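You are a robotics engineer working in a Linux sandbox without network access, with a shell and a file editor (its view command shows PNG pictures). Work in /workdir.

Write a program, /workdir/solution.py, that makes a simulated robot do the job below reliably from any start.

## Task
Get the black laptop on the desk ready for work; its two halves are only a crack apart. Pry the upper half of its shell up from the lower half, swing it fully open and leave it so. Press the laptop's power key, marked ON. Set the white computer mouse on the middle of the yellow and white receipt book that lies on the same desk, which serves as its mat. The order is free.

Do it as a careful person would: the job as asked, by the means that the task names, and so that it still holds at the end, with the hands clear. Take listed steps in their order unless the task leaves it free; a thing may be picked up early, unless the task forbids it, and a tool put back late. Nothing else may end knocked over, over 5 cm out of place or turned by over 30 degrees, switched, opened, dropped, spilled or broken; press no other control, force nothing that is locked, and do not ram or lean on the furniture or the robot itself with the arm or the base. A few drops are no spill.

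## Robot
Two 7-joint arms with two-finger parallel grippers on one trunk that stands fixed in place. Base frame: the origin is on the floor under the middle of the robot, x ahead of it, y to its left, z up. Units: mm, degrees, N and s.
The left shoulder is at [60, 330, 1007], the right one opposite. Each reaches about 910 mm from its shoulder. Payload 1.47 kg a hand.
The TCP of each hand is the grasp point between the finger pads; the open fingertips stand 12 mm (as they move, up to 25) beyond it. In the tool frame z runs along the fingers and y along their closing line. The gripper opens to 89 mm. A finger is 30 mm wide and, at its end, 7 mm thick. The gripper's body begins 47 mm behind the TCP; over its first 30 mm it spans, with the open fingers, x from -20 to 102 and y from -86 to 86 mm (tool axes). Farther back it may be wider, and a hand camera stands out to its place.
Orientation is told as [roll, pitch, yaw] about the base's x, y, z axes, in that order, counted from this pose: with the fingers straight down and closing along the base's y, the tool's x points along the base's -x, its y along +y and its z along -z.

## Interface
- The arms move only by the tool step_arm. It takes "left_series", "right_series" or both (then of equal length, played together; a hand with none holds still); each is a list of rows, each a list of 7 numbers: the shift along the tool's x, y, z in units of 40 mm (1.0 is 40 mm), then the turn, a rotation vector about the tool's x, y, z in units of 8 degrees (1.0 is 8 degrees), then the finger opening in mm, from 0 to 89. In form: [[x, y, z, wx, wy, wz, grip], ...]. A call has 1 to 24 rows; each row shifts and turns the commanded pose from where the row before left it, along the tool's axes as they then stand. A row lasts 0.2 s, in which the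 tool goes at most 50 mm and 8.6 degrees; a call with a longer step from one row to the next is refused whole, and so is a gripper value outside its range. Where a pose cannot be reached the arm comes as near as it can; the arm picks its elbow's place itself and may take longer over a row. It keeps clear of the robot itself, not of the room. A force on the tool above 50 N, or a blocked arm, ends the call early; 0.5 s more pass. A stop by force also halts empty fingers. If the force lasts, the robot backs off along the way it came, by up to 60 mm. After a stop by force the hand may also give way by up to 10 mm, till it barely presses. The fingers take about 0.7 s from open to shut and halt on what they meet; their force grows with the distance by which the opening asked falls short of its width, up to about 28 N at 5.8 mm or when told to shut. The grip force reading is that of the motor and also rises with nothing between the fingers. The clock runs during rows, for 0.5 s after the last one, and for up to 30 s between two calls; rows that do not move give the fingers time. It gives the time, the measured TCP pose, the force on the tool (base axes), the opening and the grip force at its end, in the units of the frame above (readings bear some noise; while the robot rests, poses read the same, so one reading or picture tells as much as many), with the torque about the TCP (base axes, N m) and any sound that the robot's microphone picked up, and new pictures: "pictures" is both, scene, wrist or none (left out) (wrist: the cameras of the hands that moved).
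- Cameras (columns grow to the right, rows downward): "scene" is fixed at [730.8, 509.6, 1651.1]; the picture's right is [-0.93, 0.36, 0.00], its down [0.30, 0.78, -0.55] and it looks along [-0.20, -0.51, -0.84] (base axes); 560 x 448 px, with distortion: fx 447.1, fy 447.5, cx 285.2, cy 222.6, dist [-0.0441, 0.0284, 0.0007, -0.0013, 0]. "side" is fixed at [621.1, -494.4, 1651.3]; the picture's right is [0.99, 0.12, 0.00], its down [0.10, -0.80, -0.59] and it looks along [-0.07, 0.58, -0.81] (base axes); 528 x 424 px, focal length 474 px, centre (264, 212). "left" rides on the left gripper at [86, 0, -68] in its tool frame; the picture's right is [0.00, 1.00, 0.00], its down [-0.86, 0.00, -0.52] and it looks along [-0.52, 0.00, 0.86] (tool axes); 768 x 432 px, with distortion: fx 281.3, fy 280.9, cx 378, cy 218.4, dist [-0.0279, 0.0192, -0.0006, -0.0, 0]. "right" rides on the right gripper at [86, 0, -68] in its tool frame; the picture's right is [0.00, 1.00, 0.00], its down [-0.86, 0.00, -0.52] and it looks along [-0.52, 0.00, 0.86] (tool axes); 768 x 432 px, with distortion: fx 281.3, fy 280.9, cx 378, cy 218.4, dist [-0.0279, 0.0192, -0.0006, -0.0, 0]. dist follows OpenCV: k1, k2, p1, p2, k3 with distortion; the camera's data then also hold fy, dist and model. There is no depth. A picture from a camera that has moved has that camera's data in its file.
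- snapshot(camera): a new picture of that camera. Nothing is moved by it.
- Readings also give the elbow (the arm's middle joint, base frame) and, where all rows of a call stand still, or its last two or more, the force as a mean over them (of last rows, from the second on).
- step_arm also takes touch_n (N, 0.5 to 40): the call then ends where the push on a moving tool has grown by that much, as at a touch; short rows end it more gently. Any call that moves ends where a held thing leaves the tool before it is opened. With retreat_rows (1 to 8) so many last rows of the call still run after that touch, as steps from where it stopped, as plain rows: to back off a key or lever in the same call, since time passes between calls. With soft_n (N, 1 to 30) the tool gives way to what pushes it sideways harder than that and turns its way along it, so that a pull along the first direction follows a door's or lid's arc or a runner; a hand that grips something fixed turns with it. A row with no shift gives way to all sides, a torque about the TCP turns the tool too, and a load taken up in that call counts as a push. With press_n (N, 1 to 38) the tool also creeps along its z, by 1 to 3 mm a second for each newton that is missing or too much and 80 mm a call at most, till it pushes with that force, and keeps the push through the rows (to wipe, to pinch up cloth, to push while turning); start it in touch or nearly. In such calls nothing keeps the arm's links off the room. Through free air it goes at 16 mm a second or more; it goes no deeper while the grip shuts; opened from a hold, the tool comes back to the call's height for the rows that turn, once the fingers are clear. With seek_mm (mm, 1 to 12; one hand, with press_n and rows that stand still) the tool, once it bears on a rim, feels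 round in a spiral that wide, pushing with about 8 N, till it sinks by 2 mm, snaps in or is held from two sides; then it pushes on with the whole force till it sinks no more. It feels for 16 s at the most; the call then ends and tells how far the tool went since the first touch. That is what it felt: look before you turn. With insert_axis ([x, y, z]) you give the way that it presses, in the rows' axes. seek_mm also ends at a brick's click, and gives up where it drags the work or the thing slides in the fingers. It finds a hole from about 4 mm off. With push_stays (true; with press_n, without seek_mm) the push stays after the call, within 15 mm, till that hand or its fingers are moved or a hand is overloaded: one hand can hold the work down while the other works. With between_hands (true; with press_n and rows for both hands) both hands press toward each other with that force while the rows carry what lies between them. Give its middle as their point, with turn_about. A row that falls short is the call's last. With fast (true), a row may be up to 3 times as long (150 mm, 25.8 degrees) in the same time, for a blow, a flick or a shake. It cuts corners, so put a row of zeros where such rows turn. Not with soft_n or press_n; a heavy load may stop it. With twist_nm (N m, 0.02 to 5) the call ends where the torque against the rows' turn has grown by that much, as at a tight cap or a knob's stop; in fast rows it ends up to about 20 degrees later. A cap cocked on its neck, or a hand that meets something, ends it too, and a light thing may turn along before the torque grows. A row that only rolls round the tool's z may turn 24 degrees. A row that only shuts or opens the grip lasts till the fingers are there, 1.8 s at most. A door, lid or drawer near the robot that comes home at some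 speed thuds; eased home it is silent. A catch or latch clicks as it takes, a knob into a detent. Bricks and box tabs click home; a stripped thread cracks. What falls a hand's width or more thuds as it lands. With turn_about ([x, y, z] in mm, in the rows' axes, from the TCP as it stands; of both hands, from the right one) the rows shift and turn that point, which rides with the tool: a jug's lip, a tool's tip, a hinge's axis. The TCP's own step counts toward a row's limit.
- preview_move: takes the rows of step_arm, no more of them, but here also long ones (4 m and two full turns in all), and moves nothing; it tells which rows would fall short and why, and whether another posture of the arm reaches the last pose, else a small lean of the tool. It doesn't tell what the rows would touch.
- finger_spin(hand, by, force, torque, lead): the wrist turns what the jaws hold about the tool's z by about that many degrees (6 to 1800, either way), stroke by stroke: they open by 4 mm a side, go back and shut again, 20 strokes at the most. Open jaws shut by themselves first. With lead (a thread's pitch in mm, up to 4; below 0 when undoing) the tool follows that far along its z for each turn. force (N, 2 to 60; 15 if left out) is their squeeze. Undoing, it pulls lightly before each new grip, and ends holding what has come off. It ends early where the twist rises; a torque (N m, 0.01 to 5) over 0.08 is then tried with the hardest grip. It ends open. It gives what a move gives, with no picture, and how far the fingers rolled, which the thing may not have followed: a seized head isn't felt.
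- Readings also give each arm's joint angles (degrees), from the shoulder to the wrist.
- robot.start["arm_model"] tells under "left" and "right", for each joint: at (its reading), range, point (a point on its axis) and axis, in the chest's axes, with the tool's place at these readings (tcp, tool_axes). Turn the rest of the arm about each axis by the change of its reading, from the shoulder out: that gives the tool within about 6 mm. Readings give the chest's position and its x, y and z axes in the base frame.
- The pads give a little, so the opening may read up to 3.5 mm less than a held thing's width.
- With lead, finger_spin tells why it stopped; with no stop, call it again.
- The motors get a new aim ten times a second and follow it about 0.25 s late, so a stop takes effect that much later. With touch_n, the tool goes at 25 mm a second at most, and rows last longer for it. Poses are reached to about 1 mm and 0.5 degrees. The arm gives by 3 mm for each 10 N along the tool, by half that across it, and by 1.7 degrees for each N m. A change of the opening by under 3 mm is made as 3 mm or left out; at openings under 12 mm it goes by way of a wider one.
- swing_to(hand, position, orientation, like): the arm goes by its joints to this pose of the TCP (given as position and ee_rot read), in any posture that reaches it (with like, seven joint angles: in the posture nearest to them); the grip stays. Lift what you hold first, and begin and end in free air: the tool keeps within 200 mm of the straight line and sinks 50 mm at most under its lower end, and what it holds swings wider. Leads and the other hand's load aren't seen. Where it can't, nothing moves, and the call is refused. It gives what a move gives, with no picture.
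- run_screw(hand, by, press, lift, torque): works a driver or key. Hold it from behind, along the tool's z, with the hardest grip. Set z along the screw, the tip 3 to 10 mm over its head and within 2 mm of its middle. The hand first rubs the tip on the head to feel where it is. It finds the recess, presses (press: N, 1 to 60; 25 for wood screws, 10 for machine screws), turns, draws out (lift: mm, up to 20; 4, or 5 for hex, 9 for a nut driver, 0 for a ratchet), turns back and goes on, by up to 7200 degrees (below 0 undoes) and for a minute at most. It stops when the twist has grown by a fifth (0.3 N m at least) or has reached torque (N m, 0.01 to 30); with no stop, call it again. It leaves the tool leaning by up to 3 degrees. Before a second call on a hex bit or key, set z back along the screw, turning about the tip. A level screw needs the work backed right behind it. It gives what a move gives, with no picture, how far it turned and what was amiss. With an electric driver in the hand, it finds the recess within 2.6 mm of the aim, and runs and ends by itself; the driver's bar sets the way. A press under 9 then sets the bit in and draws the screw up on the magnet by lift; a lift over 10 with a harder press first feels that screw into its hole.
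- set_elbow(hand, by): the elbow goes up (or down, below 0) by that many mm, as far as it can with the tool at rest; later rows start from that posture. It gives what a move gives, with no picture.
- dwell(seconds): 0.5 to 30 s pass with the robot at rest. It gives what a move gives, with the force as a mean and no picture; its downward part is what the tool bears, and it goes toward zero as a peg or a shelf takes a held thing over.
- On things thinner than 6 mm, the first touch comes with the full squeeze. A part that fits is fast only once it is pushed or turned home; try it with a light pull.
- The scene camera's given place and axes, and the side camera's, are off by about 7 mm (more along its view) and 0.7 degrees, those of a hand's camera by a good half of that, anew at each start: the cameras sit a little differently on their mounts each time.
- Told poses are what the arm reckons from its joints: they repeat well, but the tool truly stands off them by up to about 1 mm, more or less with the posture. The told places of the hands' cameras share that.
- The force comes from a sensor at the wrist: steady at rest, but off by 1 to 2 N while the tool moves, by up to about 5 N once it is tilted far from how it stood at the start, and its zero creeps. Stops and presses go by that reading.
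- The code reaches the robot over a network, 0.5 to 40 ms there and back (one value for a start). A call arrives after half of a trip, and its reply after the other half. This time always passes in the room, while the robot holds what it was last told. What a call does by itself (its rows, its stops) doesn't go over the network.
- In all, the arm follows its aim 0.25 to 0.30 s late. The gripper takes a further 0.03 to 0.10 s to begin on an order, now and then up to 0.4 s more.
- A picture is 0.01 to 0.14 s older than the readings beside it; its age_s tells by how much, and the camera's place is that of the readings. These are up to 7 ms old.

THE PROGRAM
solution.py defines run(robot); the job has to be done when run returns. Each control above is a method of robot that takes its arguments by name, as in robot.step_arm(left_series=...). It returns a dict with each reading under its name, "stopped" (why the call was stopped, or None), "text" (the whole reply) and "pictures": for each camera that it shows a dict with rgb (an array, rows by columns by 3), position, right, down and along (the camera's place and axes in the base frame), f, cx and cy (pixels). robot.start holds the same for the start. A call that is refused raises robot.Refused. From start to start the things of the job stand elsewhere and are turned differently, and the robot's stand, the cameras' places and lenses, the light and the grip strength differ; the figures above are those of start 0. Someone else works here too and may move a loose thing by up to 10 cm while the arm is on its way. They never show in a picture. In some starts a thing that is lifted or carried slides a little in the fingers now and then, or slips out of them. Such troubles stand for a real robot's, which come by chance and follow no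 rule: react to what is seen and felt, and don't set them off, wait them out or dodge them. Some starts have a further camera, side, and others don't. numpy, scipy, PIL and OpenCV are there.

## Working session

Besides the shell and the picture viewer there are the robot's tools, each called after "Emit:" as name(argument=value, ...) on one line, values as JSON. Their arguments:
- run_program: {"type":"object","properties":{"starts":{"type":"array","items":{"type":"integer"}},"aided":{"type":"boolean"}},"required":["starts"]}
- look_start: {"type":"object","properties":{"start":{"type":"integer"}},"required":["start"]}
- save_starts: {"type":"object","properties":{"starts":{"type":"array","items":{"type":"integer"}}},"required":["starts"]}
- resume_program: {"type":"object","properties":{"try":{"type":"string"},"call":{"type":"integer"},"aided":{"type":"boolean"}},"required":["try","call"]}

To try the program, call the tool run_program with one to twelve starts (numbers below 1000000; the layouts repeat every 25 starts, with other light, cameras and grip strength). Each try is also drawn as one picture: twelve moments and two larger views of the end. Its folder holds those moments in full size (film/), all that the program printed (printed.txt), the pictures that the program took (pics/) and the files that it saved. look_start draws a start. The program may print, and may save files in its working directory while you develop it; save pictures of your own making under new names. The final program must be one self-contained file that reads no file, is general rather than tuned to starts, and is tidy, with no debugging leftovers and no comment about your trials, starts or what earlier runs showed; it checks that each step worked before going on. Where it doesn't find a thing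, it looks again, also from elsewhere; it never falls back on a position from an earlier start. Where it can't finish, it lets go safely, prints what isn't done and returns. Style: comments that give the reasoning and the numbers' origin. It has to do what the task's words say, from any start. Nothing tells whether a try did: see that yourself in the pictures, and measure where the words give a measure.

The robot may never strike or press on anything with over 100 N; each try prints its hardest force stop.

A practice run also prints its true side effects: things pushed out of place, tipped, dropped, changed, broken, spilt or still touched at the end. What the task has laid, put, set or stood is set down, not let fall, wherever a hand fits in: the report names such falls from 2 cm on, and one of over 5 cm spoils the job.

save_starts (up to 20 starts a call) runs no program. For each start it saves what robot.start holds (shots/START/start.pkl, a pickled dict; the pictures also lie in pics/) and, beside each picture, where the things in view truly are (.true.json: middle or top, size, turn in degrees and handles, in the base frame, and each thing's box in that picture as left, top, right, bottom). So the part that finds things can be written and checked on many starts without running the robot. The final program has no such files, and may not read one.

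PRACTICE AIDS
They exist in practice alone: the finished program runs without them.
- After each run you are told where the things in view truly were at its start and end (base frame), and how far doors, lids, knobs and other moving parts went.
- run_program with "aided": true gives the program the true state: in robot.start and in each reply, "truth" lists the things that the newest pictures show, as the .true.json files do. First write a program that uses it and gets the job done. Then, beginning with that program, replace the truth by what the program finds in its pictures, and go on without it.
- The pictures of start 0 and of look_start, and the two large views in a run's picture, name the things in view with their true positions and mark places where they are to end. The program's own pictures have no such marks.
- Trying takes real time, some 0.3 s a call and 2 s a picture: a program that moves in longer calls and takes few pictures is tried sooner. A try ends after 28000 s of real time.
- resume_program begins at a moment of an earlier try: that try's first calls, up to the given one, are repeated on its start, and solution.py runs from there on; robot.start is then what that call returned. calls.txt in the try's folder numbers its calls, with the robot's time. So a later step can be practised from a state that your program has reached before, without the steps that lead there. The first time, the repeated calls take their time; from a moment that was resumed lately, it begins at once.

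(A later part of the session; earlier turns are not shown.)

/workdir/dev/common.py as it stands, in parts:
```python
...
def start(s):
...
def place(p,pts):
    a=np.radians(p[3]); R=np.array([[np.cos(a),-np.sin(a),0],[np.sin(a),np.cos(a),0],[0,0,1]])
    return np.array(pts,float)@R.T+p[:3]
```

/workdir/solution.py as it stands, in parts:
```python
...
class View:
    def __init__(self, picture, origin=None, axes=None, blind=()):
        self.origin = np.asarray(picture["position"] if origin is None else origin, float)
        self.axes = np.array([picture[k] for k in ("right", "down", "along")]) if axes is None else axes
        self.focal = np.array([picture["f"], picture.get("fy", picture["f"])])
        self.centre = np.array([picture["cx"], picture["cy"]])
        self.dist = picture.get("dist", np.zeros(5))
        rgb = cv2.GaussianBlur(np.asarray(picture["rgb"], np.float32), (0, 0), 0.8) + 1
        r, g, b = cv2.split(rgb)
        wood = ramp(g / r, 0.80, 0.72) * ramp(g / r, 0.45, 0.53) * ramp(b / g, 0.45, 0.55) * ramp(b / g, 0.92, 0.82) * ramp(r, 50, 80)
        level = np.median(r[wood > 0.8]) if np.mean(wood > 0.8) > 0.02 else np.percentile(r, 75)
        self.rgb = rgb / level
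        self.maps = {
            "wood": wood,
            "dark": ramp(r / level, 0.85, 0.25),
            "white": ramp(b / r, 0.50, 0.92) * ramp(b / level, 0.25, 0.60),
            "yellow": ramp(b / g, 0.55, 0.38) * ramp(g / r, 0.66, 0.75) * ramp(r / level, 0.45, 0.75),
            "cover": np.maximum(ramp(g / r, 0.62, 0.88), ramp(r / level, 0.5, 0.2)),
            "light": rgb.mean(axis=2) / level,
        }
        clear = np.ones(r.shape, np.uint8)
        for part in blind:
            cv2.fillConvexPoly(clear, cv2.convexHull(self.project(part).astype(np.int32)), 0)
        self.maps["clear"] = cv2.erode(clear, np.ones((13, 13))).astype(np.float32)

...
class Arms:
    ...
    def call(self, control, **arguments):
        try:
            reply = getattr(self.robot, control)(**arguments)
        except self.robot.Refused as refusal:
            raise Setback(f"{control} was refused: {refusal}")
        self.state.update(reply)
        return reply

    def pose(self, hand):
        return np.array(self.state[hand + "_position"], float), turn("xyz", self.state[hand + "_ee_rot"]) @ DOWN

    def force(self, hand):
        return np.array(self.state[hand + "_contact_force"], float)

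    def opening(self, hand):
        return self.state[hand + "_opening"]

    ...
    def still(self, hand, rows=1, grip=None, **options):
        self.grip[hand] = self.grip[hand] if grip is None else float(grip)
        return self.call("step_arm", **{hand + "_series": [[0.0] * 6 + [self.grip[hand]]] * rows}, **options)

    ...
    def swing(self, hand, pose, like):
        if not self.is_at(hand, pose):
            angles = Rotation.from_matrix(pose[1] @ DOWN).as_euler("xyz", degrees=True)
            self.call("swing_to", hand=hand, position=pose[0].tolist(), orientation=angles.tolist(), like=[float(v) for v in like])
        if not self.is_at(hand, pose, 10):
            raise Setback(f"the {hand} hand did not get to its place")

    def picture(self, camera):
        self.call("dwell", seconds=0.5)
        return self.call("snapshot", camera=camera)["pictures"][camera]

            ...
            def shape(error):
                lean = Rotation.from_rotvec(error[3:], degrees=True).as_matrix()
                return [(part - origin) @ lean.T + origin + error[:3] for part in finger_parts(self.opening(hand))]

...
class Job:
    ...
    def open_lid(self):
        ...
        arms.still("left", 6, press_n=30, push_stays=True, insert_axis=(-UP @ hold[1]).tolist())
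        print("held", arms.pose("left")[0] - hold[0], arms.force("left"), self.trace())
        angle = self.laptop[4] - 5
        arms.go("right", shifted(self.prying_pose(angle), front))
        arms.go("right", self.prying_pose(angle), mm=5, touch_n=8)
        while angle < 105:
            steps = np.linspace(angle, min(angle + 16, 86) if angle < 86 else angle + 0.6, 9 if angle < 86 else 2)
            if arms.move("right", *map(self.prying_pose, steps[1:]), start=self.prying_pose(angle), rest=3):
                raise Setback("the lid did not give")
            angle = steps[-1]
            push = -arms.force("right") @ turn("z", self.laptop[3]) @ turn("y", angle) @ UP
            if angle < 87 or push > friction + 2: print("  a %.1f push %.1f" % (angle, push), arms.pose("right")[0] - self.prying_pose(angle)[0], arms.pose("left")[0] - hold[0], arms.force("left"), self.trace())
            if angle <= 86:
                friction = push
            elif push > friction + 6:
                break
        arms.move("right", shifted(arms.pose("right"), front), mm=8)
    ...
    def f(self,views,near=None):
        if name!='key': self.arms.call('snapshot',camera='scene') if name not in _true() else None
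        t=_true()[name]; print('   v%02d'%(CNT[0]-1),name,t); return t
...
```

```bash
cd /workdir; cat > dev/main.py <<'E'
"""Open the laptop, press its ON key and set the mouse on the receipt book.

The job runs in rounds: both hand cameras survey the desk, the first thing that
is not yet as it should be is worked on, and the hands withdraw. Each survey is
thus the check of the round before, and a slip or a thing that someone has
moved only costs one more round.

Units are mm, degrees and N. The pose of a thing is [x, y, z of its underside,
yaw]; the laptop's has the lid's angle as a fifth value. The pose of a hand is
(TCP position, matrix whose columns are the tool's axes).
"""
import copy
import itertools

import cv2
import numpy as np
from scipy.spatial.transform import Rotation

# Sizes of the things, measured in calibrated pictures of them.
# The laptop's frame: origin under the lower half's middle, x toward the hinge.
LAPTOP = (217.5, 306.0, 10.5)
LID = (207.0, 304.0, 4.5)
HINGE = np.array([99.5, 0.0, 14.0])
KEY_TOP = 12.0
PALM_REST = -74.0  # x midway between the front edge and the space bar
BOOK = (160.0, 100.0, 10.0)  # its frame's x points toward the label's end
MOUSE = (50.5, 28.0, 17.0)  # semi-axes of its dome, which is widest at WAIST
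WAIST = 8.5
DESK = 750.0  # the usual height of a desk: a first guess, then seen and felt

FINGER_HALF, TIP_THICK, OPEN = 14.7, 6.8, 89.0
SIDE = {"right": -1, "left": 1}
OTHER = {"right": "left", "left": "right"}
UP = np.array([0.0, 0.0, 1.0])
FINGERS_DOWN = np.diag([-1.0, 1.0, -1.0])


class Setback(Exception):
    """A step did not work as expected; the job looks again and repeats it."""


# ------------------------------------------------------------------ geometry

def turn(axes, degrees):
    return Rotation.from_euler(axes, degrees, degrees=True).as_matrix()


def wrap(degrees, period=360.0):
    return (degrees + period / 2) % period - period / 2


def ramp(value, zero, one):
    return np.clip((value - zero) / (one - zero), 0.0, 1.0)


def placed(pose, points):
    """From a thing's frame to the base frame."""
    return np.asarray(points, float) @ turn("z", pose[3]).T + pose[:3]


def local(pose, points):
    """From the base frame to a thing's frame."""
    return (np.asarray(points, float) - pose[:3]) @ turn("z", pose[3])


def apart(a, b):
    return np.linalg.norm(a[..., :2] - b[:2], axis=-1)


def outside(points, size):
    """How far points lie outside a centred rectangle (negative inside)."""
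    return np.max(abs(points[..., :2]) - np.array(size[:2]) / 2, axis=-1)


def grid(xs, ys, z):
    return np.stack([*np.meshgrid(xs, ys, indexing="ij"), np.full((len(xs), len(ys)), z)], axis=-1)


def box(xs, ys, zs, cuts=2):
    """Corner points; with more cuts, an edge that passes behind a camera is still partly usable."""
    return np.array(list(itertools.product(np.linspace(*xs, cuts), np.linspace(*ys, cuts), zs)))


def tip_reach(opening):
    """How far the fingertips stand beyond the TCP: they swing on 55 mm links, 12 mm open and 24 mm shut."""
    return np.sqrt(55.0 ** 2 - (opening / 2 - 8.5) ** 2) - 30.5


# Shapes are lists of convex parts, each given by points.

def finger_parts(opening):
    tip, inner = tip_reach(opening), opening / 2
    finger = [box((-FINGER_HALF, FINGER_HALF), (inner, inner + TIP_THICK), (tip - 36, tip)),
              box((-10.5, 10.5), (inner + 3, inner + 11.3), (tip - 36, tip - 18))]
    return finger + [part * [1, -1, 1] for part in finger]


def link_parts(opening):
    tip, inner = tip_reach(opening), opening / 2
    link = np.vstack([box((-13, 15), (inner, inner + 15), (tip - 38,)),
                      box((-13, 15), (inner - 15, inner + 55), (tip - 68,))])
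    return [link, link * [1, -1, 1]]


def laptop_parts(pose):
    base = box((-LAPTOP[0] / 2, LAPTOP[0] / 2), (-LAPTOP[1] / 2, LAPTOP[1] / 2), (2, LAPTOP[2]), 4)
    lid = box((-LID[0], 0), (-LID[1] / 2, LID[1] / 2), (0, LID[2]), 4) @ turn("y", pose[4]).T + HINGE
    return [placed(pose, base), placed(pose, lid)]


def mouse_parts(pose):
    around, up = np.radians(np.mgrid[0:360:10, -20:90:20]).reshape(2, -1)
    dome = np.column_stack([np.cos(around) * np.cos(up), np.sin(around) * np.cos(up), np.sin(up)])
    return [placed(pose, dome * MOUSE + WAIST * UP)]


def book_parts(pose):
    """The bright part of the cover: a black spine, 7 mm wide, runs along one side up to the cream band."""
    return [placed(pose, box((-80, 80), (-50, 43), BOOK[2:], 3)),
            placed(pose, box((-80, -46), (-45, 50), BOOK[2:]))]


# -------------------------------------------------------------------- seeing

class View:
    """A picture with its camera, sorted into colour maps that run from 0 to 1."""

    def __init__(self, picture, origin, axes):
        self.origin, self.axes = origin, axes
        self.focal = np.array([picture["f"], picture.get("fy", picture["f"])])
        self.centre = np.array([picture["cx"], picture["cy"]])
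        self.dist = picture.get("dist", np.zeros(5))
        r, g, b = cv2.split(cv2.GaussianBlur(np.asarray(picture["rgb"], np.float32), (0, 0), 0.8) + 1)
        # Colour ratios hold in any light: wood has G/R near 0.63 and B/R near 0.42, white has
        # B/R near 1, the book's yellow has B/G near 0.22. Brightness is taken relative to the wood.
        wood = (ramp(g / r, 0.80, 0.72) * ramp(g / r, 0.45, 0.53)
                * ramp(b / g, 0.45, 0.55) * ramp(b / g, 0.92, 0.82) * ramp(r, 50, 80))
        level = np.median(r[wood > 0.8]) if np.mean(wood > 0.8) > 0.02 else np.percentile(r, 75)
        white = ramp(b / r, 0.50, 0.92) * ramp(b / level, 0.25, 0.60)
        yellow = ramp(b / g, 0.55, 0.38) * ramp(g / r, 0.66, 0.75) * ramp(r / level, 0.45, 0.75)
        self.maps = {"wood": wood, "white": white, "yellow": yellow, "cover": np.maximum(white, yellow),
                     "dark": ramp(r / level, 0.85, 0.25), "light": g / level, "clear": np.ones_like(r)}

    def without(self, parts):
        """The same view, with what these parts hide marked as unseen."""
        clear = self.maps["clear"].copy()
        for part in parts:
            hull = cv2.convexHull(self.project(part).astype(np.int32))
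            cv2.fillConvexPoly(clear, hull, 0)
            cv2.polylines(clear, [hull], True, 0, 10)
        view = copy.copy(self)
        view.maps = dict(self.maps, clear=clear)
        return view

    def depth(self, points):
        return (points - self.origin) @ self.axes[2]

    def rays(self, points):
        seen = (points - self.origin) @ self.axes.T
        return seen[..., :2] / np.maximum(seen[..., 2:], 1.0)

    def project(self, points):
        x, y = np.moveaxis(np.clip(self.rays(points), -4, 4), -1, 0)
        k1, k2, p1, p2, k3 = self.dist
        r2 = x * x + y * y
        gain = 1 + r2 * (k1 + r2 * (k2 + r2 * k3))
        bent = np.stack([x * gain + 2 * p1 * x * y + p2 * (r2 + 2 * x * x),
                         y * gain + p1 * (r2 + 2 * y * y) + 2 * p2 * x * y], axis=-1)
        return bent * self.focal + self.centre

    def read(self, name, pixels):
        return cv2.remap(self.maps[name], pixels.astype(np.float32), None, cv2.INTER_LINEAR)


def shown(views, name, points, unseen):
    """A colour map's values at a grid of points in the room; the nearest camera counts most."""
    total, weights = 1e-6 * unseen, 1e-6
    for view in views:
        pixels = view.project(points)
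        nearness = (300 / np.linalg.norm(points - view.origin, axis=-1)) ** 4
        weight = view.read("clear", pixels) * (view.depth(points) > 0) * nearness
        total, weights = total + weight * view.read(name, pixels), weights + weight
    return (total / weights).astype(np.float32)


CELL = 4.0
AREA = grid(np.arange(440, 920, CELL), np.arange(-560, 480, CELL), 0.0)  # all that the arms can reach of a desk


def search(views, desk, rise, patches, yaws, count):
    """Rough poses, best first, from a map of the desk seen from above.

    A patch is (colour, weight, region in the thing's frame); a pose scores the
    weighted sum of each colour's share of its region.
    """
    maps = {name: shown(views, name, AREA + (desk + rise) * UP, 0.4) for name, _, _ in patches}
    kernel = grid(*[np.arange(-52, 53) * CELL] * 2, 0.0)
    scores = np.zeros((len(yaws), *AREA.shape[:2]))
    for score, yaw in zip(scores, yaws):
        for name, weight, region in patches:
            mask = region(kernel @ turn("z", yaw)).astype(np.float32)
            score += weight * cv2.filter2D(maps[name], -1, mask / mask.sum(), borderType=cv2.BORDER_REPLICATE)
    poses = []
    for _ in range(count):
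        k, i, j = np.unravel_index(np.argmax(scores), scores.shape)
        poses.append(np.array([*AREA[i, j, :2], desk, yaws[k]]))
        scores[:, apart(AREA, AREA[i, j]) < 30] = -np.inf
    return poses


def outline(view, parts, spacing):
    """Marks along a shape's outline in a view, each as (corner, next corner, share of the way)."""
    hulls, first = [], 0
    for part in parts:
        ahead = np.flatnonzero(view.depth(part) > 15)
        if len(ahead) >= 3:
            flat = view.rays(part[ahead]).astype(np.float32)
            order = cv2.convexHull(flat, returnPoints=False)[:, 0]
            hulls.append((first + ahead[order], flat[order]))
        first += len(part)
    corners, marks = np.vstack(parts), [np.zeros((0, 3))]
    for ring, polygon in hulls:
        after = np.roll(ring, -1)
        lengths = np.linalg.norm(corners[after] - corners[ring], axis=1)
        ends = np.cumsum(lengths)
        along = np.arange(spacing / 2, ends[-1], spacing)
        edge = np.searchsorted(ends, along)
        own = np.column_stack([ring[edge], after[edge], 1 - (ends[edge] - along) / lengths[edge]])
        free = [all(cv2.pointPolygonTest(other, ray, True) < -2e-3 for _, other in hulls if other is not polygon)
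                for ray in view.rays(marked(parts, own)).tolist()]
        marks.append(own[np.array(free, bool)])
    return np.vstack(marks)


def marked(parts, marks, slide=0.0):
    corners = np.vstack(parts)
    a, b = corners[marks[:, 0].astype(int)], corners[marks[:, 1].astype(int)]
    return a + (marks[:, 2:] + slide) * (b - a)


def match_edges(view, parts, colour, spacing, radius):
    """Looks across the outline, up to radius mm, for the place where the colour ends."""
    marks = outline(view, parts, spacing)
    if len(marks):
        marks = marks[view.read("clear", view.project(marked(parts, marks))[None])[0] > 0.99]
    if not len(marks):
        return None
    pixels = view.project(marked(parts, marks))
    tangent = view.project(marked(parts, marks, 1e-3)) - pixels
    normal = tangent[:, ::-1] * [1, -1] / (np.linalg.norm(tangent, axis=1, keepdims=True) + 1e-12)
    pixel_mm = view.depth(marked(parts, marks)) / view.focal[0]
    reach = np.maximum(radius / pixel_mm, 2.0)[:, None]
    offsets = np.arange(-np.ceil(reach.max()) - 2, np.ceil(reach.max()) + 2.1, 0.5)
    line = pixels[:, None] + offsets[:, None] * normal[:, None]
    profile, clear = view.read(colour, line), view.read("clear", line) > 0.99
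    drop = (profile[:, :-6] - profile[:, 6:]) * (clear[:, :-6] & clear[:, 6:])  # over 3 pixels, a blurred edge's width
    offsets = offsets[3:-3]
    peaks = drop * ((drop >= np.roll(drop, 1, 1)) & (drop >= np.roll(drop, -1, 1)) & (abs(offsets) <= reach))
    best = np.argmax(peaks * (1 - 0.5 * (offsets / reach) ** 2), axis=1)
    found = peaks[np.arange(len(best)), best] > 0.15
    return view, marks, normal, pixels + offsets[best, None] * normal, found, pixel_mm


def fit(shape, guess, sigma, views, colour, spacing, radius):
    """Moves a shape until its outline lies on the colour's edges in all views.

    sigma tells how far each value may be expected to differ from the guess.
    Returns the values and the share of the visible outline that lies on an edge.
    """
    guess, sigma = np.array(guess, float), np.array(sigma, float)
    value = guess.copy()
    for reach in np.geomspace(radius, 1.5, 6):
        matches = [m for m in (match_edges(v, shape(value), colour, spacing, reach) for v in views) if m]
        if not matches:
            return value, 0.0
        found, pixel_mm = (np.concatenate([m[k] for m in matches]) for k in (4, 5))

        def misses(values):
            parts = shape(values)
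            return np.concatenate([((view.project(marked(parts, marks)) - edge) * normal).sum(axis=1)
                                   for view, marks, normal, edge, _, _ in matches])

        for _ in range(3):  # Gauss-Newton steps in which stray edges lose their weight
            miss = misses(value)
            slope = np.column_stack([misses(value + step) - miss for step in 0.05 * np.eye(len(value))]) / 0.05
            weight = found / (1 + (miss / np.maximum(reach / pixel_mm / 4, 0.7)) ** 2) ** 2
            value -= np.linalg.solve(slope.T @ (weight[:, None] * slope) + np.diag(sigma ** -2),
                                     slope.T @ (weight * miss) + (value - guess) / sigma ** 2)
    return value, np.mean(found & (abs(misses(value)) < np.maximum(1.5, 1.2 / pixel_mm)))


def colour_share(views, colour, pose, half_length, half_width, rise):
    patch = grid(np.linspace(-half_length, half_length, 15), np.linspace(-half_width, half_width, 9), rise)
    return shown(views, colour, placed(pose, patch), 0.5).mean()


def best_of(fits, least, name):
    pose, quality = max(fits, key=lambda pair: pair[1], default=(None, 0.0))
    if quality < least:
        raise Setback(f"the {name} is not seen")
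    return pose


def rough_laptops(views, desk):
    """A dark rectangle with wood in front and beside it, tried with the lid at several angles."""
    patches = [("dark", 1, lambda p: outside(p, LAPTOP) < 0),
               ("wood", -1, lambda p: outside(p, LAPTOP) < 0),
               ("wood", 1, lambda p: (abs(outside(p, LAPTOP) - 12) < 12) & (p[..., 0] < HINGE[0]))]
    pose = search(views, desk, 15, patches, np.arange(-45, 46, 5), 1)[0]
    return [np.append(pose, lid) for lid in (10, 35, 65, 92)]


def rough_books(views, desk):
    patches = [("yellow", 1, lambda p: (outside(p, BOOK) < 0) & (p[..., 0] > -45)),
               ("white", 0.5, lambda p: (outside(p, BOOK) < 0) & (p[..., 0] < -48)),
               ("cover", 1, lambda p: outside(p, BOOK) < 0),
               ("cover", -1, lambda p: abs(outside(p, BOOK) - 8) < 8)]
    return search(views, desk, BOOK[2], patches, np.arange(0, 360, 10), 2)


def rough_mice(views, desk):
    """A white oval in a ring of another colour. A full oval counts most, which rules out the book's label."""
    def radius(p):
        return np.linalg.norm(p[..., :2] / MOUSE[:2], axis=-1)

    patches = [("white", 2.5, lambda p: radius(p) < 0.9), ("white", -1, lambda p: abs(radius(p) - 1.4) < 0.25)]
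    return search(views, desk, 14, patches, np.arange(-90, 90, 12), 6)


def find_book(views, guesses):
    fits = [fit(book_parts, guess, (10, 10, 0.1, 8), views, "cover", 5, 10) for guess in guesses]
    return best_of([f for f in fits if colour_share(views, "yellow", f[0], 75, 45, BOOK[2]) > 0.18], 0.4, "book")


def find_power_key(views, laptop):
    """Searches the laptop's deck for a key that stands alone and bears the letters ON."""
    drawing = np.zeros((300, 480), np.float32)  # 10 pixels a mm: a 15 x 13 mm key with 12 x 6 mm of text
    cv2.rectangle(drawing, (165, 85), (315, 215), 0.15, -1)
    cv2.ellipse(drawing, (208, 150), (21, 25), 0, 0, 360, 1, 10)
    cv2.polylines(drawing, [np.array([[250, 176], [250, 124], [288, 176], [288, 124]])], False, 1, 10)
    drawing = cv2.resize(drawing, None, fx=0.2, fy=0.2, interpolation=cv2.INTER_AREA)
    deck = placed(laptop, grid(np.arange(115, -110, -0.5), np.arange(165, -165, -0.5), KEY_TOP))
    i, j = np.array(drawing.shape) // 2
    fits = []
    for view in views:
        pixel_mm = np.linalg.norm(placed(laptop, 0.7 * HINGE) - view.origin) / view.focal[0]
        pixels = view.project(deck)
        match = cv2.matchTemplate(view.read("light", pixels), cv2.GaussianBlur(drawing, (0, 0), 2 * pixel_mm),
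                                  cv2.TM_CCOEFF_NORMED)
        match *= cv2.erode(view.read("clear", pixels), np.ones((16, 28)))[i:i + match.shape[0], j:j + match.shape[1]]
        row, column = np.unravel_index(np.argmax(match), match.shape)
        fits.append((deck[row + i, column + j], match[row, column]))
    return best_of(fits, 0.78, "ON key")  # a single letter correlates with the drawing to 0.7 at most


# -------------------------------------------------------------------- moving

def aim(azimuth, tilt, roll):
    """Tool axes with the fingers tilted from straight down toward an azimuth.

    At a roll of 180 the camera is on the upper side, at 90 on the left, at -90 on the right.
    """
    return turn("z", azimuth) @ turn("y", -tilt) @ FINGERS_DOWN @ turn("z", roll)


def shifted(pose, by):
    return pose[0] + by, pose[1]


def edge_at(point, axes, edge):
    """The pose that puts the upper (1) or lower (-1) edge of the shut fingertips at a point."""
    upward = axes[:, 1] * np.sign(axes[2, 1])
    return point - tip_reach(0) * axes[:, 2] - edge * TIP_THICK * upward, axes


def grasp_pose(seat, azimuth, tilt):
    """Fingers across the waist of a mouse that stands at seat, their lowest corner 3 mm above its underside."""
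    sin, cos = np.sin(np.radians(tilt)), np.cos(np.radians(tilt))
    offset = [-7 * sin, 0, 3 + tip_reach(2 * MOUSE[1]) * cos + FINGER_HALF * sin]
    return seat[:3] + turn("z", azimuth) @ offset, aim(azimuth, tilt, 180)


def shoulder(hand):
    return np.array([60.0, 330.0 * SIDE[hand], 1007.0])


def bearing(hand, point):
    x, y, _ = point[:3] - shoulder(hand)
    return np.degrees(np.arctan2(y, x))


def reaches(hand, pose):
    """By the arm's model, the wrist lies 247 mm behind the TCP and 76 mm aside, up to 644 mm from the shoulder."""
    arm = pose[0] - 247 * pose[1][:, 2] - shoulder(hand)
    along = arm @ pose[1][:, 2]
    return np.hypot(along, np.sqrt(arm @ arm - along ** 2) - 76) < 644 - 8


class Arms:
    """The robot's controls in terms of poses in the base frame."""

    def __init__(self, robot):
        self.robot = robot
        self.readings = dict(robot.start)
        self.grip = {hand: OPEN for hand in SIDE}
        self.mount = {}  # each hand camera's place and axes in the tool frame
        self.heard = ""

    def call(self, control, **arguments):
        try:
            reply = getattr(self.robot, control)(**arguments)
        except self.robot.Refused as refusal:
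            raise Setback(f"{control} was refused: {refusal}") from None
        self.readings.update(reply)
        self.heard += str(reply.get("heard", ""))
        return reply

    def pose(self, hand):
        return (np.array(self.readings[hand + "_position"], float),
                turn("xyz", self.readings[hand + "_ee_rot"]) @ FINGERS_DOWN)

    def force(self, hand):
        return np.array(self.readings[hand + "_contact_force"], float)

    def opening(self, hand):
        return self.readings[hand + "_opening"]

    def is_at(self, hand, pose, mm):
        position, axes = self.pose(hand)
        twist = np.degrees(Rotation.from_matrix(axes.T @ pose[1]).magnitude())
        return np.linalg.norm(position - pose[0]) < mm and twist < 4

    def still(self, hand, rows, **options):
        self.call("step_arm", **{hand + "_series": [[0.0] * 6 + [self.grip[hand]]] * rows}, **options)

    def set_grip(self, hand, opening):
        if opening != self.grip[hand]:
            self.grip[hand] = float(opening)
            self.still(hand, 1)

    def move(self, hand, *way, start=None, mm=25.0, **options):
        """Goes straight from pose to pose, mm a row at most, and tells whether it was stopped.

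        Rows count from the commanded pose. Under load the arm stands off it, so it can be given as start.
        """
        position, axes = start or self.pose(hand)
        rows = []
        for goal, goal_axes in way:
            twist = Rotation.from_matrix(axes.T @ goal_axes).as_rotvec(degrees=True)
            count = int(max(np.linalg.norm(goal - position) / mm, np.linalg.norm(twist) / 6)) + 1
            for _ in range(count):
                shift = (goal - position) @ axes / count
                rows.append([*(shift / 40).tolist(), *(twist / count / 8).tolist(), self.grip[hand]])
                axes = axes @ Rotation.from_rotvec(twist / count, degrees=True).as_matrix()
            position = goal
        return any(self.call("step_arm", **{hand + "_series": rows[first:first + 24]}, **options)["stopped"]
                   for first in range(0, len(rows), 24))

    def nudge(self, hand, by, **options):
        return self.move(hand, shifted(self.pose(hand), by), **options)

    def go(self, hand, *way, **options):
        """A move that has to arrive."""
        if self.move(hand, *way, **options) or not self.is_at(hand, way[-1], 4):
            raise Setback(f"the {hand} hand was held up on its way")

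    def swing(self, hand, pose, like):
        """A move through free air that also settles the arm's posture."""
        if not self.is_at(hand, pose, 4):
            angles = Rotation.from_matrix(pose[1] @ FINGERS_DOWN).as_euler("xyz", degrees=True)
            self.call("swing_to", hand=hand, position=pose[0].tolist(), orientation=angles.tolist(),
                      like=[float(angle) for angle in like])
        if not self.is_at(hand, pose, 10):
            raise Setback(f"the {hand} arm could not swing to its place")

    def picture(self, camera):
        self.call("dwell", seconds=0.5)  # pictures lag, so the arm has to be at rest
        picture = self.call("snapshot", camera=camera)["pictures"][camera]
        return picture, np.array(picture["position"]), np.array([picture[k] for k in ("right", "down", "along")])

    def look(self, hand):
        picture = self.picture(hand)[0]
        (position, tool), (origin, axes) = self.pose(hand), self.mount[hand]
        gripper = finger_parts(self.opening(hand)) + link_parts(self.opening(hand))
        view = View(picture, position + tool @ origin, axes @ tool.T)
        return view.without([part @ tool.T + position for part in gripper])

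    def calibrate(self, hand):
        """A hand camera sits several mm off its told place. Its own dark fingers, seen against the wall, tell by how much."""
        self.set_grip(hand, OPEN)
        for height, tilt in ((1150.0, 70), (1230.0, 80)):
            self.swing(hand, (np.array([560, 250 * SIDE[hand], height]), aim(0, tilt, 0)), (15, 10, 0, 110, 0, -10, -165))
            picture, origin, axes = self.picture(hand)
            position, tool = self.pose(hand)
            origin, axes = self.mount[hand] = (origin - position) @ tool, axes @ tool

            def lean(error):
                return Rotation.from_rotvec(error[3:], degrees=True).as_matrix()

            def fingers(error):
                return [(part - origin) @ lean(error).T + origin + error[:3] for part in finger_parts(self.opening(hand))]

            view = View(picture, origin, axes).without(link_parts(self.opening(hand)))
            error, quality = fit(fingers, np.zeros(6), (3, 3, 3, 0.3, 0.3, 0.3), [view], "dark", 1, 10)
            if quality > 0.6:
                self.mount[hand] = origin - error[:3] @ lean(error), axes @ lean(error)
                return


# ------------------------------------------------------------------- the job

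# Places (x, distance aside, z, tilt) from which the hands survey the desk; after a setback the next is used.
LOOKOUTS = ((500, 190, 950, 52), (470, 290, 1020, 50), (530, 150, 1000, 48))
ON_MIDDLE = 10.0  # a tenth of the book's width


class Job:
    def __init__(self, robot):
        self.arms = Arms(robot)
        self.desk, self.desk_sigma = DESK, 5.0
        self.laptop = self.book = self.mouse = None
        self.lid_met_stop = self.key_clicked = self.mouse_is_set = False
        self.setbacks = 0
        self.busy = set()  # the hands that are down among the things

    # ---- looking

    def to_lookout(self, hand):
        x, aside, z, tilt = LOOKOUTS[self.setbacks % len(LOOKOUTS)]
        pose = np.array([x, aside * SIDE[hand], z], float), aim(-8 * SIDE[hand], tilt, 180)
        self.arms.swing(hand, pose, (0, -15, 15, 155, -10, 0, 15))

    def survey(self):
        for hand in SIDE:
            self.to_lookout(hand)
            self.arms.set_grip(hand, OPEN)
        views = [self.arms.look(hand) for hand in SIDE]
        self.laptop = self.find_laptop(views, rough_laptops(views, self.desk), 25)
        return views

    def find_laptop(self, views, guesses, radius):
        sigma = (20, 20, self.desk_sigma, 5, 15)
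        return best_of([fit(laptop_parts, guess, sigma, views, "dark", 8, radius) for guess in guesses], 0.45, "laptop")

    def lies_on(self, point):
        """Whether a point is over the book or the laptop; both stand about 10 mm high."""
        return outside(local(self.book, point[:3]), BOOK) < 0, outside(local(self.laptop, point[:3]), LAPTOP) < 0

    def find_mouse(self, views, guesses):
        fits = []
        for x, y, _, yaw in guesses:
            on_book, on_laptop = self.lies_on(np.array([x, y, 0]))
            guess = x, y, self.desk + max(on_book * BOOK[2], on_laptop * LAPTOP[2]), yaw
            pose, quality = fit(mouse_parts, guess, (10, 10, 0.1, 15), views, "white", 4, 10)
            if colour_share(views, "white", pose, 38, 15, 18) > 0.88:
                # On the book, nearly half of the outline is lost against the label and the cream band.
                fits.append((pose, quality / 0.55 if on_book else quality))
        return best_of(fits, 0.5, "mouse")

    # ---- the lid

    def holding_pose(self):
        """On the palm rest left of the touchpad, 16 mm in: the sloping fingers still fit under the lid."""
        point = placed(self.laptop, [16 - LAPTOP[0] / 2, 65, LAPTOP[2]])
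        return edge_at(point, aim(self.laptop[3] - 20, 60, 90), -1)

    def prying_pose(self, angle):
        """Under the lid, 24 mm from its edge and 105 mm beside the holding hand, the least that clears it.

        The fingers start sloped to keep the hand off the desk, and flatten so the lid rides on their tips.
        """
        point = placed(self.laptop, HINGE + turn("y", angle) @ [24 - LID[0], -40, 0])
        azimuth, tilt = np.interp(angle, (30, 70), (20, 8)), np.interp(angle, (5, 30), (68, 84))
        return edge_at(point, aim(self.laptop[3] + azimuth, tilt, -90), 1)

    def open_lid(self):
        """The hinge is stiffer than the laptop is heavy, so the left hand holds the lower half down."""
        arms = self.arms
        for hand, pose in (("right", self.prying_pose(5)), ("left", self.holding_pose())):
            arms.set_grip(hand, 0)
            arms.swing(hand, shifted(pose, [-90, 25 * SIDE[hand], 110]), (34, 22, 0, 148, 17, -50, 86))
            self.busy.add(hand)
            arms.go(hand, shifted(pose, [-70, 20 * SIDE[hand], 60]))
        # From here the edges run across the pictures, so a shift to the side has to be tried for.
        before = self.laptop
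        guesses = [np.append(placed(before, [0, y, 0]), before[3:]) for y in range(-100, 101, 25)]
        self.laptop = self.find_laptop([arms.look(hand) for hand in SIDE], guesses, 14)
        if apart(self.laptop, before) > 15:
            raise Setback("the laptop has been moved")
        front = turn("z", self.laptop[3]) @ [-45, 0, 0]
        self.hold_down(front)
        self.swing_lid(front)

    def hold_down(self, front):
        arms, hold = self.arms, self.holding_pose()
        arms.go("left", shifted(hold, front + 5 * UP))
        arms.go("left", shifted(hold, 5 * UP), mm=5, touch_n=6)
        if not arms.move("left", shifted(hold, -10 * UP), mm=1.5, touch_n=4):
            raise Setback("the laptop's lower half was not felt")
        self.laptop[2] += arms.pose("left")[0][2] - hold[0][2]
        self.desk, self.desk_sigma = self.laptop[2], 0.05
        # Sloping fingers that are pressed straight down spring forward and would shove the laptop away.
        way = turn("z", self.laptop[3] - 20) @ [-0.45, 0, -1]
        arms.still("left", 8, press_n=30, push_stays=True, insert_axis=(way / np.linalg.norm(way) @ hold[1]).tolist())
        if arms.force("left")[2] < 18:
            raise Setback("the laptop's lower half is not held down")

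    def swing_lid(self, front):
        arms = self.arms
        angle = np.clip(self.laptop[4] - 5, 5, 78)  # at 5 degrees the fingers are midway in the crack
        arms.go("right", shifted(self.prying_pose(5), front), shifted(self.prying_pose(angle), front))
        arms.go("right", self.prying_pose(angle), mm=5, touch_n=8)

        def push_to(goal):
            way = map(self.prying_pose, np.linspace(angle, goal, int((goal - angle) / 2) + 2)[1:])
            if arms.move("right", *way, start=self.prying_pose(angle)):
                raise Setback("the lid did not give")
            return goal, -arms.force("right") @ turn("z", self.laptop[3]) @ turn("y", goal) @ UP

        angle, friction = push_to(88)
        # The hinge takes a steady push up to its stop, a little past upright; there the push rises.
        # Each step is 2.5 mm, which adds some 4 N at the stop.
        while angle < 108:
            angle, push = push_to(angle + 0.8)
            if push > friction + 5 and push > 9:
                if friction > 3 or angle > 93:
                    self.lid_met_stop = True
                    return
                friction = push  # the fingers have only now met the lid
        raise Setback("the lid's stop was not felt")

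    # ---- the power key

    def press_key(self, views):
        """With the fingertips' lower edge, the hand leaning 40 degrees away from the screen."""
        arms = self.arms
        key = find_power_key(views, self.laptop)
        hand = "left" if local(self.laptop, key)[1] > 0 else "right"
        axes = aim(self.laptop[3], 40, 90 * SIDE[hand])
        arms.set_grip(hand, 0)
        arms.swing(hand, shifted(edge_at(key, axes, -1), [-190, 0, 150]), (15, 10, 0, 130, 0, 0, 90))
        self.busy.add(hand)
        arms.go(hand, shifted(edge_at(key, axes, -1), [-70, 0, 70]))
        arms.go(hand, shifted(edge_at(key, axes, -1), [-35, 0, 45]), touch_n=6)
        on_key = edge_at(find_power_key([arms.look(hand)], self.laptop), axes, -1)
        if apart(on_key[0], edge_at(key, axes, -1)[0]) > 12:
            raise Setback("the ON key is not where it was")
        arms.go(hand, shifted(on_key, [-3, 0, 12]), mm=5, touch_n=6)
        # A second press might switch the laptop off again, so one stroke is made harder until the key clicks.
        arms.heard = ""
        arms.move(hand, shifted(on_key, 3 * UP), mm=3, touch_n=6)
        for push in (8, 16, 28):
            if "click" not in arms.heard:
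                arms.nudge(hand, -0.7 * push * UP - 4 * UP, mm=1, touch_n=push)
        arms.nudge(hand, 15 * UP, mm=5)
        self.key_clicked = "click" in arms.heard
        if not self.key_clicked:
            raise Setback("the ON key did not click")

    # ---- the mouse

    def choose_grasp(self):
        """Returns hand, azimuth, tilt and whether that grasp also reaches the book.

        Tilting the hand along the mouse adds up to 140 mm of reach, but only in line with the arm.
        """
        top, mouse = self.book[:3] + BOOK[2] * UP, self.mouse
        options = [(hand, azimuth, tilt, reaches(hand, grasp_pose(top, bearing(hand, top), tilt)))
                   for tilt in (0, 25, 45) for hand in SIDE for azimuth in (wrap(mouse[3]), wrap(mouse[3] + 180))
                   if abs(wrap(azimuth - bearing(hand, mouse))) <= (20 if tilt else 90)
                   and reaches(hand, grasp_pose(mouse, azimuth, tilt))]
        if not options:
            raise Setback("the mouse is out of reach")
        return max(options, key=lambda option: option[3])

    def relay_spot(self, views, giver):
        """The bare place on the giving hand's side of the laptop that is nearest to the other arm."""
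        points = AREA + self.desk * UP
        own = (shown(views, "white", points, 0) > 0.3) & (apart(points, self.mouse) < 70)
        bare = cv2.morphologyEx(np.uint8((shown(views, "wood", points, 0) > 0.4) | own), cv2.MORPH_CLOSE, np.ones((3, 3)))
        room = cv2.distanceTransform(bare, cv2.DIST_L2, 5) * CELL
        beside = local(self.laptop, points)[..., 1] * SIDE[giver] - LAPTOP[1] / 2
        # 48 mm takes the mouse; the other hand's open fingers need 54 mm from the laptop.
        spots = points[(room >= 48) & (beside >= 54) & (outside(local(self.book, points), BOOK) >= 54)]
        if not len(spots):
            raise Setback("there is no bare place to pass the mouse on")
        return spots[np.argmin(apart(spots, shoulder(OTHER[giver])))]

    def pick_mouse(self, hand, azimuth, tilt):
        """Returns the place of the mouse's underside in the tool frame."""
        arms, other, opening = self.arms, OTHER[hand], 2 * MOUSE[1] + 12
        arms.swing(other, (np.array([450.0, 430 * SIDE[other], 1000]), aim(0, 40, 180)), (0, -40, -15, 160, 0, 20, -20))
        grasp = grasp_pose(self.mouse, azimuth, tilt)
        arms.swing(hand, shifted(grasp, [-40, 0, 80] - 80 * grasp[1][:, 2]),
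                   (-SIDE[hand] * bearing(hand, self.mouse), 30, 0, 110, 0, 20, 0))
        self.busy.add(hand)
        arms.set_grip(hand, opening)
        for distance in (75, 32):  # at the nearer look, the fingertips are just above the mouse's back
            arms.go(hand, shifted(grasp, 12 * UP - distance * grasp[1][:, 2]), mm=15)
            before, self.mouse = self.mouse, self.find_mouse([arms.look(hand)], [self.mouse])
            if apart(self.mouse, before) > 12:
                raise Setback("the mouse has been moved")
            azimuth += wrap(self.mouse[3] - azimuth, 180)
            grasp = grasp_pose(self.mouse, azimuth, tilt)

        def clearance(aside):
            """Beside the laptop, a finger has to pass midway between its edge and the mouse."""
            tips = np.vstack(finger_parts(opening)[::2]) @ grasp[1].T + grasp[0] + aside * grasp[1][:, 1]
            to_laptop = np.inf if self.lies_on(self.mouse)[1] else outside(local(self.laptop, tips), LAPTOP).min()
            return min(to_laptop, 6 - abs(aside))

        entry = shifted(grasp, max(np.linspace(-4, 4, 17), key=clearance) * grasp[1][:, 1])
        arms.go(hand, shifted(entry, 27 * UP), mm=5, touch_n=4)
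        if arms.move(hand, entry, mm=3, touch_n=4):
            # A finger that stands on an edge comes off it when the jaws close up to the mouse.
            arms.nudge(hand, 3 * UP)
            arms.set_grip(hand, 2 * MOUSE[1] + 4)
            arms.go(hand, grasp, mm=2, touch_n=4)
        arms.set_grip(hand, 2 * MOUSE[1] - 8)
        if not self.holds_mouse(hand):
            raise Setback("the fingers did not close on the mouse")
        position, axes = arms.pose(hand)
        return (grasp_pose(self.mouse, azimuth, tilt)[0] - self.mouse[:3]) @ -axes

    def holds_mouse(self, hand):
        return self.arms.grip[hand] < 2 * MOUSE[1] - 6 < self.arms.opening(hand)

    def carry(self, hand, held, point, azimuth, tilt):
        """Brings the mouse's underside to a point, and returns a view from there and where it sits in the hand."""
        arms, axes = self.arms, aim(azimuth, tilt, 180)
        pose = point - axes @ held, axes
        for lift in (0, 8, 16):  # a mouse that has slid down in the fingers may bump an edge
            stopped = arms.move(hand, shifted(pose, lift * UP), mm=5, touch_n=5)
            if not stopped or not self.holds_mouse(hand):
                break
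            arms.nudge(hand, 8 * UP, mm=4)
        view = arms.look(hand)
        if not self.holds_mouse(hand):
            raise Setback("the mouse slipped out of the fingers")
        if not arms.is_at(hand, shifted(pose, lift * UP), 6):
            raise Setback("the mouse was held up on its way")
        position, axes = arms.pose(hand)
        seen, quality = fit(mouse_parts, [*(position + axes @ held), azimuth], (8, 8, 2, 3), [view], "white", 3, 12)
        if quality > 0.35:
            held = (seen[:3] - position) @ axes
        self.mouse = np.append(position + axes @ held, azimuth)
        return view, held

    def move_mouse(self, views):
        """Takes the mouse to the book or, where one arm cannot reach both, to a place where the other takes over."""
        hand, azimuth, tilt, to_book = self.choose_grasp()
        goal = self.book[:3] + BOOK[2] * UP if to_book else self.relay_spot(views, hand)
        # Any way past the laptop leads along its palm rest, so that the mouse cannot fall on a key.
        edge = LAPTOP[1] / 2 + 35
        ends = np.clip([local(self.laptop, point[:3])[1] for point in (self.mouse, goal)], -edge, edge)
        lane = [placed(self.laptop, [PALM_REST, y, LAPTOP[2]]) for y in np.linspace(*ends, 3) if np.ptp(ends) > 0]
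        height = max(point[2] for point in [self.mouse, goal, *lane]) + 14  # low, as it may slip out

        def heading(point):
            """In line with the arm that puts it on the book."""
            if to_book:
                return bearing(hand, point)
            wanted = azimuth + wrap(bearing(OTHER[hand], point) - azimuth, 180)
            return np.clip(wanted, *bearing(hand, point) + np.array([-1, 1]) * (20 if tilt else 150))

        held = self.pick_mouse(hand, azimuth, tilt)
        self.arms.nudge(hand, (height - self.mouse[2]) * UP, mm=4)
        for point in lane:
            _, held = self.carry(hand, held, np.append(point[:2], height), heading(point), tilt)
        for _ in range(4):
            view, held = self.carry(hand, held, np.append(goal[:2], height), heading(goal), tilt)
            if to_book:
                around = [view.without(mouse_parts(self.mouse))]
                self.book = find_book(around, [self.book] + rough_books(around, self.desk))
                goal = self.book[:3] + BOOK[2] * UP
            if apart(self.mouse, goal) < 3:
                break

    def set_down(self, hand):
        """Lowers the mouse until it is felt to stand. A jolt can pass for a touch, so it feels twice."""
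        for _ in range(2):
            position = self.arms.pose(hand)[0]
            self.arms.nudge(hand, (self.desk + 15 - position[2]) * UP, mm=2, touch_n=3)

    # ---- the whole

    def withdraw(self):
        """Sets down what is held, takes off any push and backs out along the fingers."""
        arms = self.arms
        for hand in sorted(self.busy, key=SIDE.get):  # the prying hand before the holding one
            if self.holds_mouse(hand):
                self.set_down(hand)
            if arms.grip[hand] > 0:
                arms.set_grip(hand, 2 * MOUSE[1] + 14)
            force = arms.force(hand)
            if np.linalg.norm(force) > 6:
                arms.nudge(hand, force, mm=4)  # the arm gives by a little under 1 mm a newton
            arms.nudge(hand, -70 * arms.pose(hand)[1][:, 2], mm=12)
            (x, y, z), axes = arms.pose(hand)
            arms.move(hand, (np.array([min(x, 600), y, max(z, self.desk + 160)]), axes))
            self.busy.remove(hand)
            self.to_lookout(hand)

    def lid_is_open(self):
        return self.lid_met_stop and self.laptop[4] > 82

    def check_mouse(self, views):
        self.mouse_is_set = False
        self.book = find_book(views, rough_books(views, self.desk))
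        guesses = rough_mice(views, self.desk) + ([] if self.mouse is None else [self.mouse])
        self.mouse = self.find_mouse(views, guesses)
        self.mouse_is_set = apart(self.mouse, self.book) < ON_MIDDLE

    def work(self):
        """One round after another; a step is given up when its tries are spent."""
        tries = {"lid": 4, "key": 4, "mouse": 9}
        for _ in range(sum(tries.values()) + 4):
            step = None
            try:
                for hand in SIDE:
                    if hand not in self.arms.mount:
                        self.arms.calibrate(hand)
                self.withdraw()
                views = self.survey()
                if not self.lid_is_open():
                    step, act = "lid", self.open_lid
                elif not self.key_clicked and tries["key"]:
                    step, act = "key", lambda: self.press_key(views)
                else:
                    self.check_mouse(views)
                    step, act = "mouse", lambda: self.move_mouse(views)
                if not tries[step] or (step == "mouse" and self.mouse_is_set):
                    return
                tries[step] -= 1
                act()
            except Setback as setback:
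                print(f"Looking again: {setback}.")
                self.setbacks += 1

    def undone(self):
        checks = {"the laptop is not fully open": self.lid_is_open(),
                  "the ON key has not been pressed": self.key_clicked,
                  "the mouse is not on the middle of the book": self.mouse_is_set}
        return [text for text, done in checks.items() if not done]


def run(robot):
    job = Job(robot)
    job.work()
    try:
        job.withdraw()
    except Setback as setback:
        print(f"The hands may not be clear: {setback}.")
    undone = job.undone()
    print("Not done: " + "; ".join(undone) + "." if undone else "The laptop is open and on, and the mouse is on the book.")
E
cat > dev/log.py <<'E'

import pickle
np.set_printoptions(precision=1,suppress=True,linewidth=200)
TR={}; CNT=[0]; LOG=open('log.txt','w',buffering=1)
def log(*a): print(*a,file=LOG)
def _note(r):
    for t in r.get('truth') or []: TR[t['name']]=t
def _true():
    o={}
    if 'laptop lid' in TR:
        t=TR['laptop lid']; ax=np.array(t['axis']); piv=np.array(t['pivot']); h=np.array(t['handles'][0])
        yaw=np.degrees(np.arctan2(-ax[0],ax[1]))
        if t['now']<60: yaw=np.degrees(np.arctan2(piv[1]-h[1],piv[0]-h[0]))
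        c=piv-turn('z',yaw)@HINGE; o['laptop']=np.array([c[0],c[1],c[2],yaw,t['now']])
    if 'wireless mouse' in TR: m=TR['wireless mouse']; o['mouse']=np.array([*m['centre'][:2],m['centre'][2]-10,m['yaw']-90])
    if 'receipt book' in TR: m=TR['receipt book']; o['book']=np.array([*m['centre'][:2],m['centre'][2]-5,m['yaw']+90])
    if 'laptop power key' in TR: o['ON key']=np.array(TR['laptop power key']['centre'])
    return o
_call=Arms.call
def call(self,control,**a):
    if not TR: _note(self.robot.start)
    r=_call(self,control,**a); _note(r)
    h=a.get('hand') or ('left' if 'left_series' in a else 'right' if 'right_series' in a else None)
    if h: log('      ',r['clock'],control[:5],h[0],{k:v for k,v in a.items() if k in('touch_n','press_n')} or '',np.array(r[h+'_position']),'F',np.array(r[h+'_contact_force']),'op',r[h+'_opening'],'q',np.array(r[h+'_joint angles']).round().astype(int),(r['stopped'] or '')[:110].replace('the force on the tool changed by as much as was asked; the commanded pose','TOUCH'),r.get('heard') or '')
    return r
Arms.call=call
_look=Arms.look
def look(self,hand):
    v=_look(self,hand); p,R=self.pose(hand)
    pickle.dump(dict(pic=self.readings['pictures'][hand],origin=v.origin,axes=v.axes,tool=(p,R),opening=self.opening(hand),hand=hand,true=_true(),mount=self.mount),open('v%02d.pkl'%CNT[0],'wb')); CNT[0]+=1
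    return v
Arms.look=look
_best=best_of
def best_of(fits,least,name):
    fits=sorted(fits,key=lambda f:-f[1]); t=_true().get(name)
    log('v%02d'%(CNT[0]-1),name,fits[0][0] if fits else None,'err' if t is not None else '',fits[0][0]-t if t is not None and fits else '','q',[round(float(f[1]),2) for f in fits[:5]])
    return _best(fits,least,name)
_fit=fit
def fit(shape,guess,sigma,views,colour,spacing,radius):
    r=_fit(shape,guess,sigma,views,colour,spacing,radius)
    if spacing==3: t=_true().get('mouse'); log('v%02d'%(CNT[0]-1),'held',r[0]-guess,'err',r[0]-t if t is not None else '',round(r[1],2))
    if spacing==1: log('calib',r[0],round(r[1],2))
    return r
_init=Setback.__init__
Setback.__init__=lambda s,t:(log('SETBACK',t),_init(s,t))[1]
E
cat dev/main.py dev/log.py > solution.py; python -c "import solution"; rm -f log.txt
```

```text
(no output)
```

Emit:
run_program(starts=[15], aided=true)

```text
start 15: the program ran to its end; ended at 240 s after 164 calls; force stops 0; side effects: none; picture: runs/011_start15/film.png
truly, at the start (base frame, mm): laptop lid middle [718.0, -64.0, 784.0], turned to 10.0 degrees (shut 0.0, open 95.0); wireless mouse middle [687.0, -384.0, 760.0], turned -142.0 degrees; receipt book middle [710.0, 185.0, 755.0], turned 0.0 degrees
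truly, at the end (base frame, mm): laptop lid middle [836.0, -56.0, 866.0], turned to 95.0 degrees (shut 0.0, open 95.0); laptop power key middle [811.0, -177.0, 760.0], slid to -0.0 (shut 0.0, open 2.0); wireless mouse middle [710.0, 183.0, 770.0], turned -104.0 degrees; receipt book middle [710.0, 185.0, 755.0], turned 0.0 degrees; printer power key middle [761.0, 346.0, 864.0], slid to -0.0 (shut 0.0, open 2.0); left mouse button middle [681.0, 177.0, 784.0], slid to -0.0 (shut 0.0, open 2.0); printer copy key middle [787.0, 346.0, 864.0], slid to -0.0 (shut 0.0, open 2.0); printer test page key middle [813.0, 346.0, 864.0], slid to -0.0 (shut 0.0, open 2.0); keyboard a key middle [584.0, -562.0, 764.0], slid to -0.0 (shut 0.0, open 2.0); keyboard z key middle [563.0, -570.0, 764.0], slid to -0.0 (shut 0.0, open 2.0); keyboard q key middle [606.0, -557.0, 764.0], slid to -0.0 (shut 0.0, open 2.0); keyboard one key middle [627.0, -550.0, 764.0], slid to -0.0 (shut 0.0, open 2.0); paper slip middle [624.0, 505.0, 720.0], its own corners [[615.0, 455.0, 720.0], [674.0, 520.0, 720.0], [634.0, 556.0, 720.0], [575.0, 491.0, 720.0]], 100% lying open; printer head cleaning key middle [839.0, 346.0, 864.0], slid to -0.0 (shut 0.0, open 2.0); keyboard s key middle [584.0, -582.0, 764.0], slid to -0.0 (shut 0.0, open 2.0); keyboard x key middle [563.0, -590.0, 764.0], slid to -0.0 (shut 0.0, open 2.0)
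truly, parts that move: laptop lid turns from 0 (shut) to 95 (open) degrees: 10 at the start, 9.8 to 95 on the way, 95 at the end; left mouse button slides from 0 (shut) to 2 (open) mm: -0 at the start, -0 to -0 on the way, -0 at the end; computer screen turns from -6 (shut) to 8 (open) degrees: -0 at the start, -0 to -0 on the way, -0 at the end; computer power key slides from 0 (shut) to 2 (open) mm: -0 at the start, -0 to -0 on the way, -0 at the end; printer power key slides from 0 (shut) to 2 (open) mm: -0 at the start, -0 to -0 on the way, -0 at the end; printer copy key slides from 0 (shut) to 2 (open) mm: -0 at the start, -0 to -0 on the way, -0 at the end; printer test page key slides from 0 (shut) to 2 (open) mm: -0 at the start, -0 to -0 on the way, -0 at the end; printer head cleaning key slides from 0 (shut) to 2 (open) mm: -0 at the start, -0 to -0 on the way, -0 at the end
Looking again: the mouse is not seen.
The laptop is open and on, and the mouse is on the book.
```

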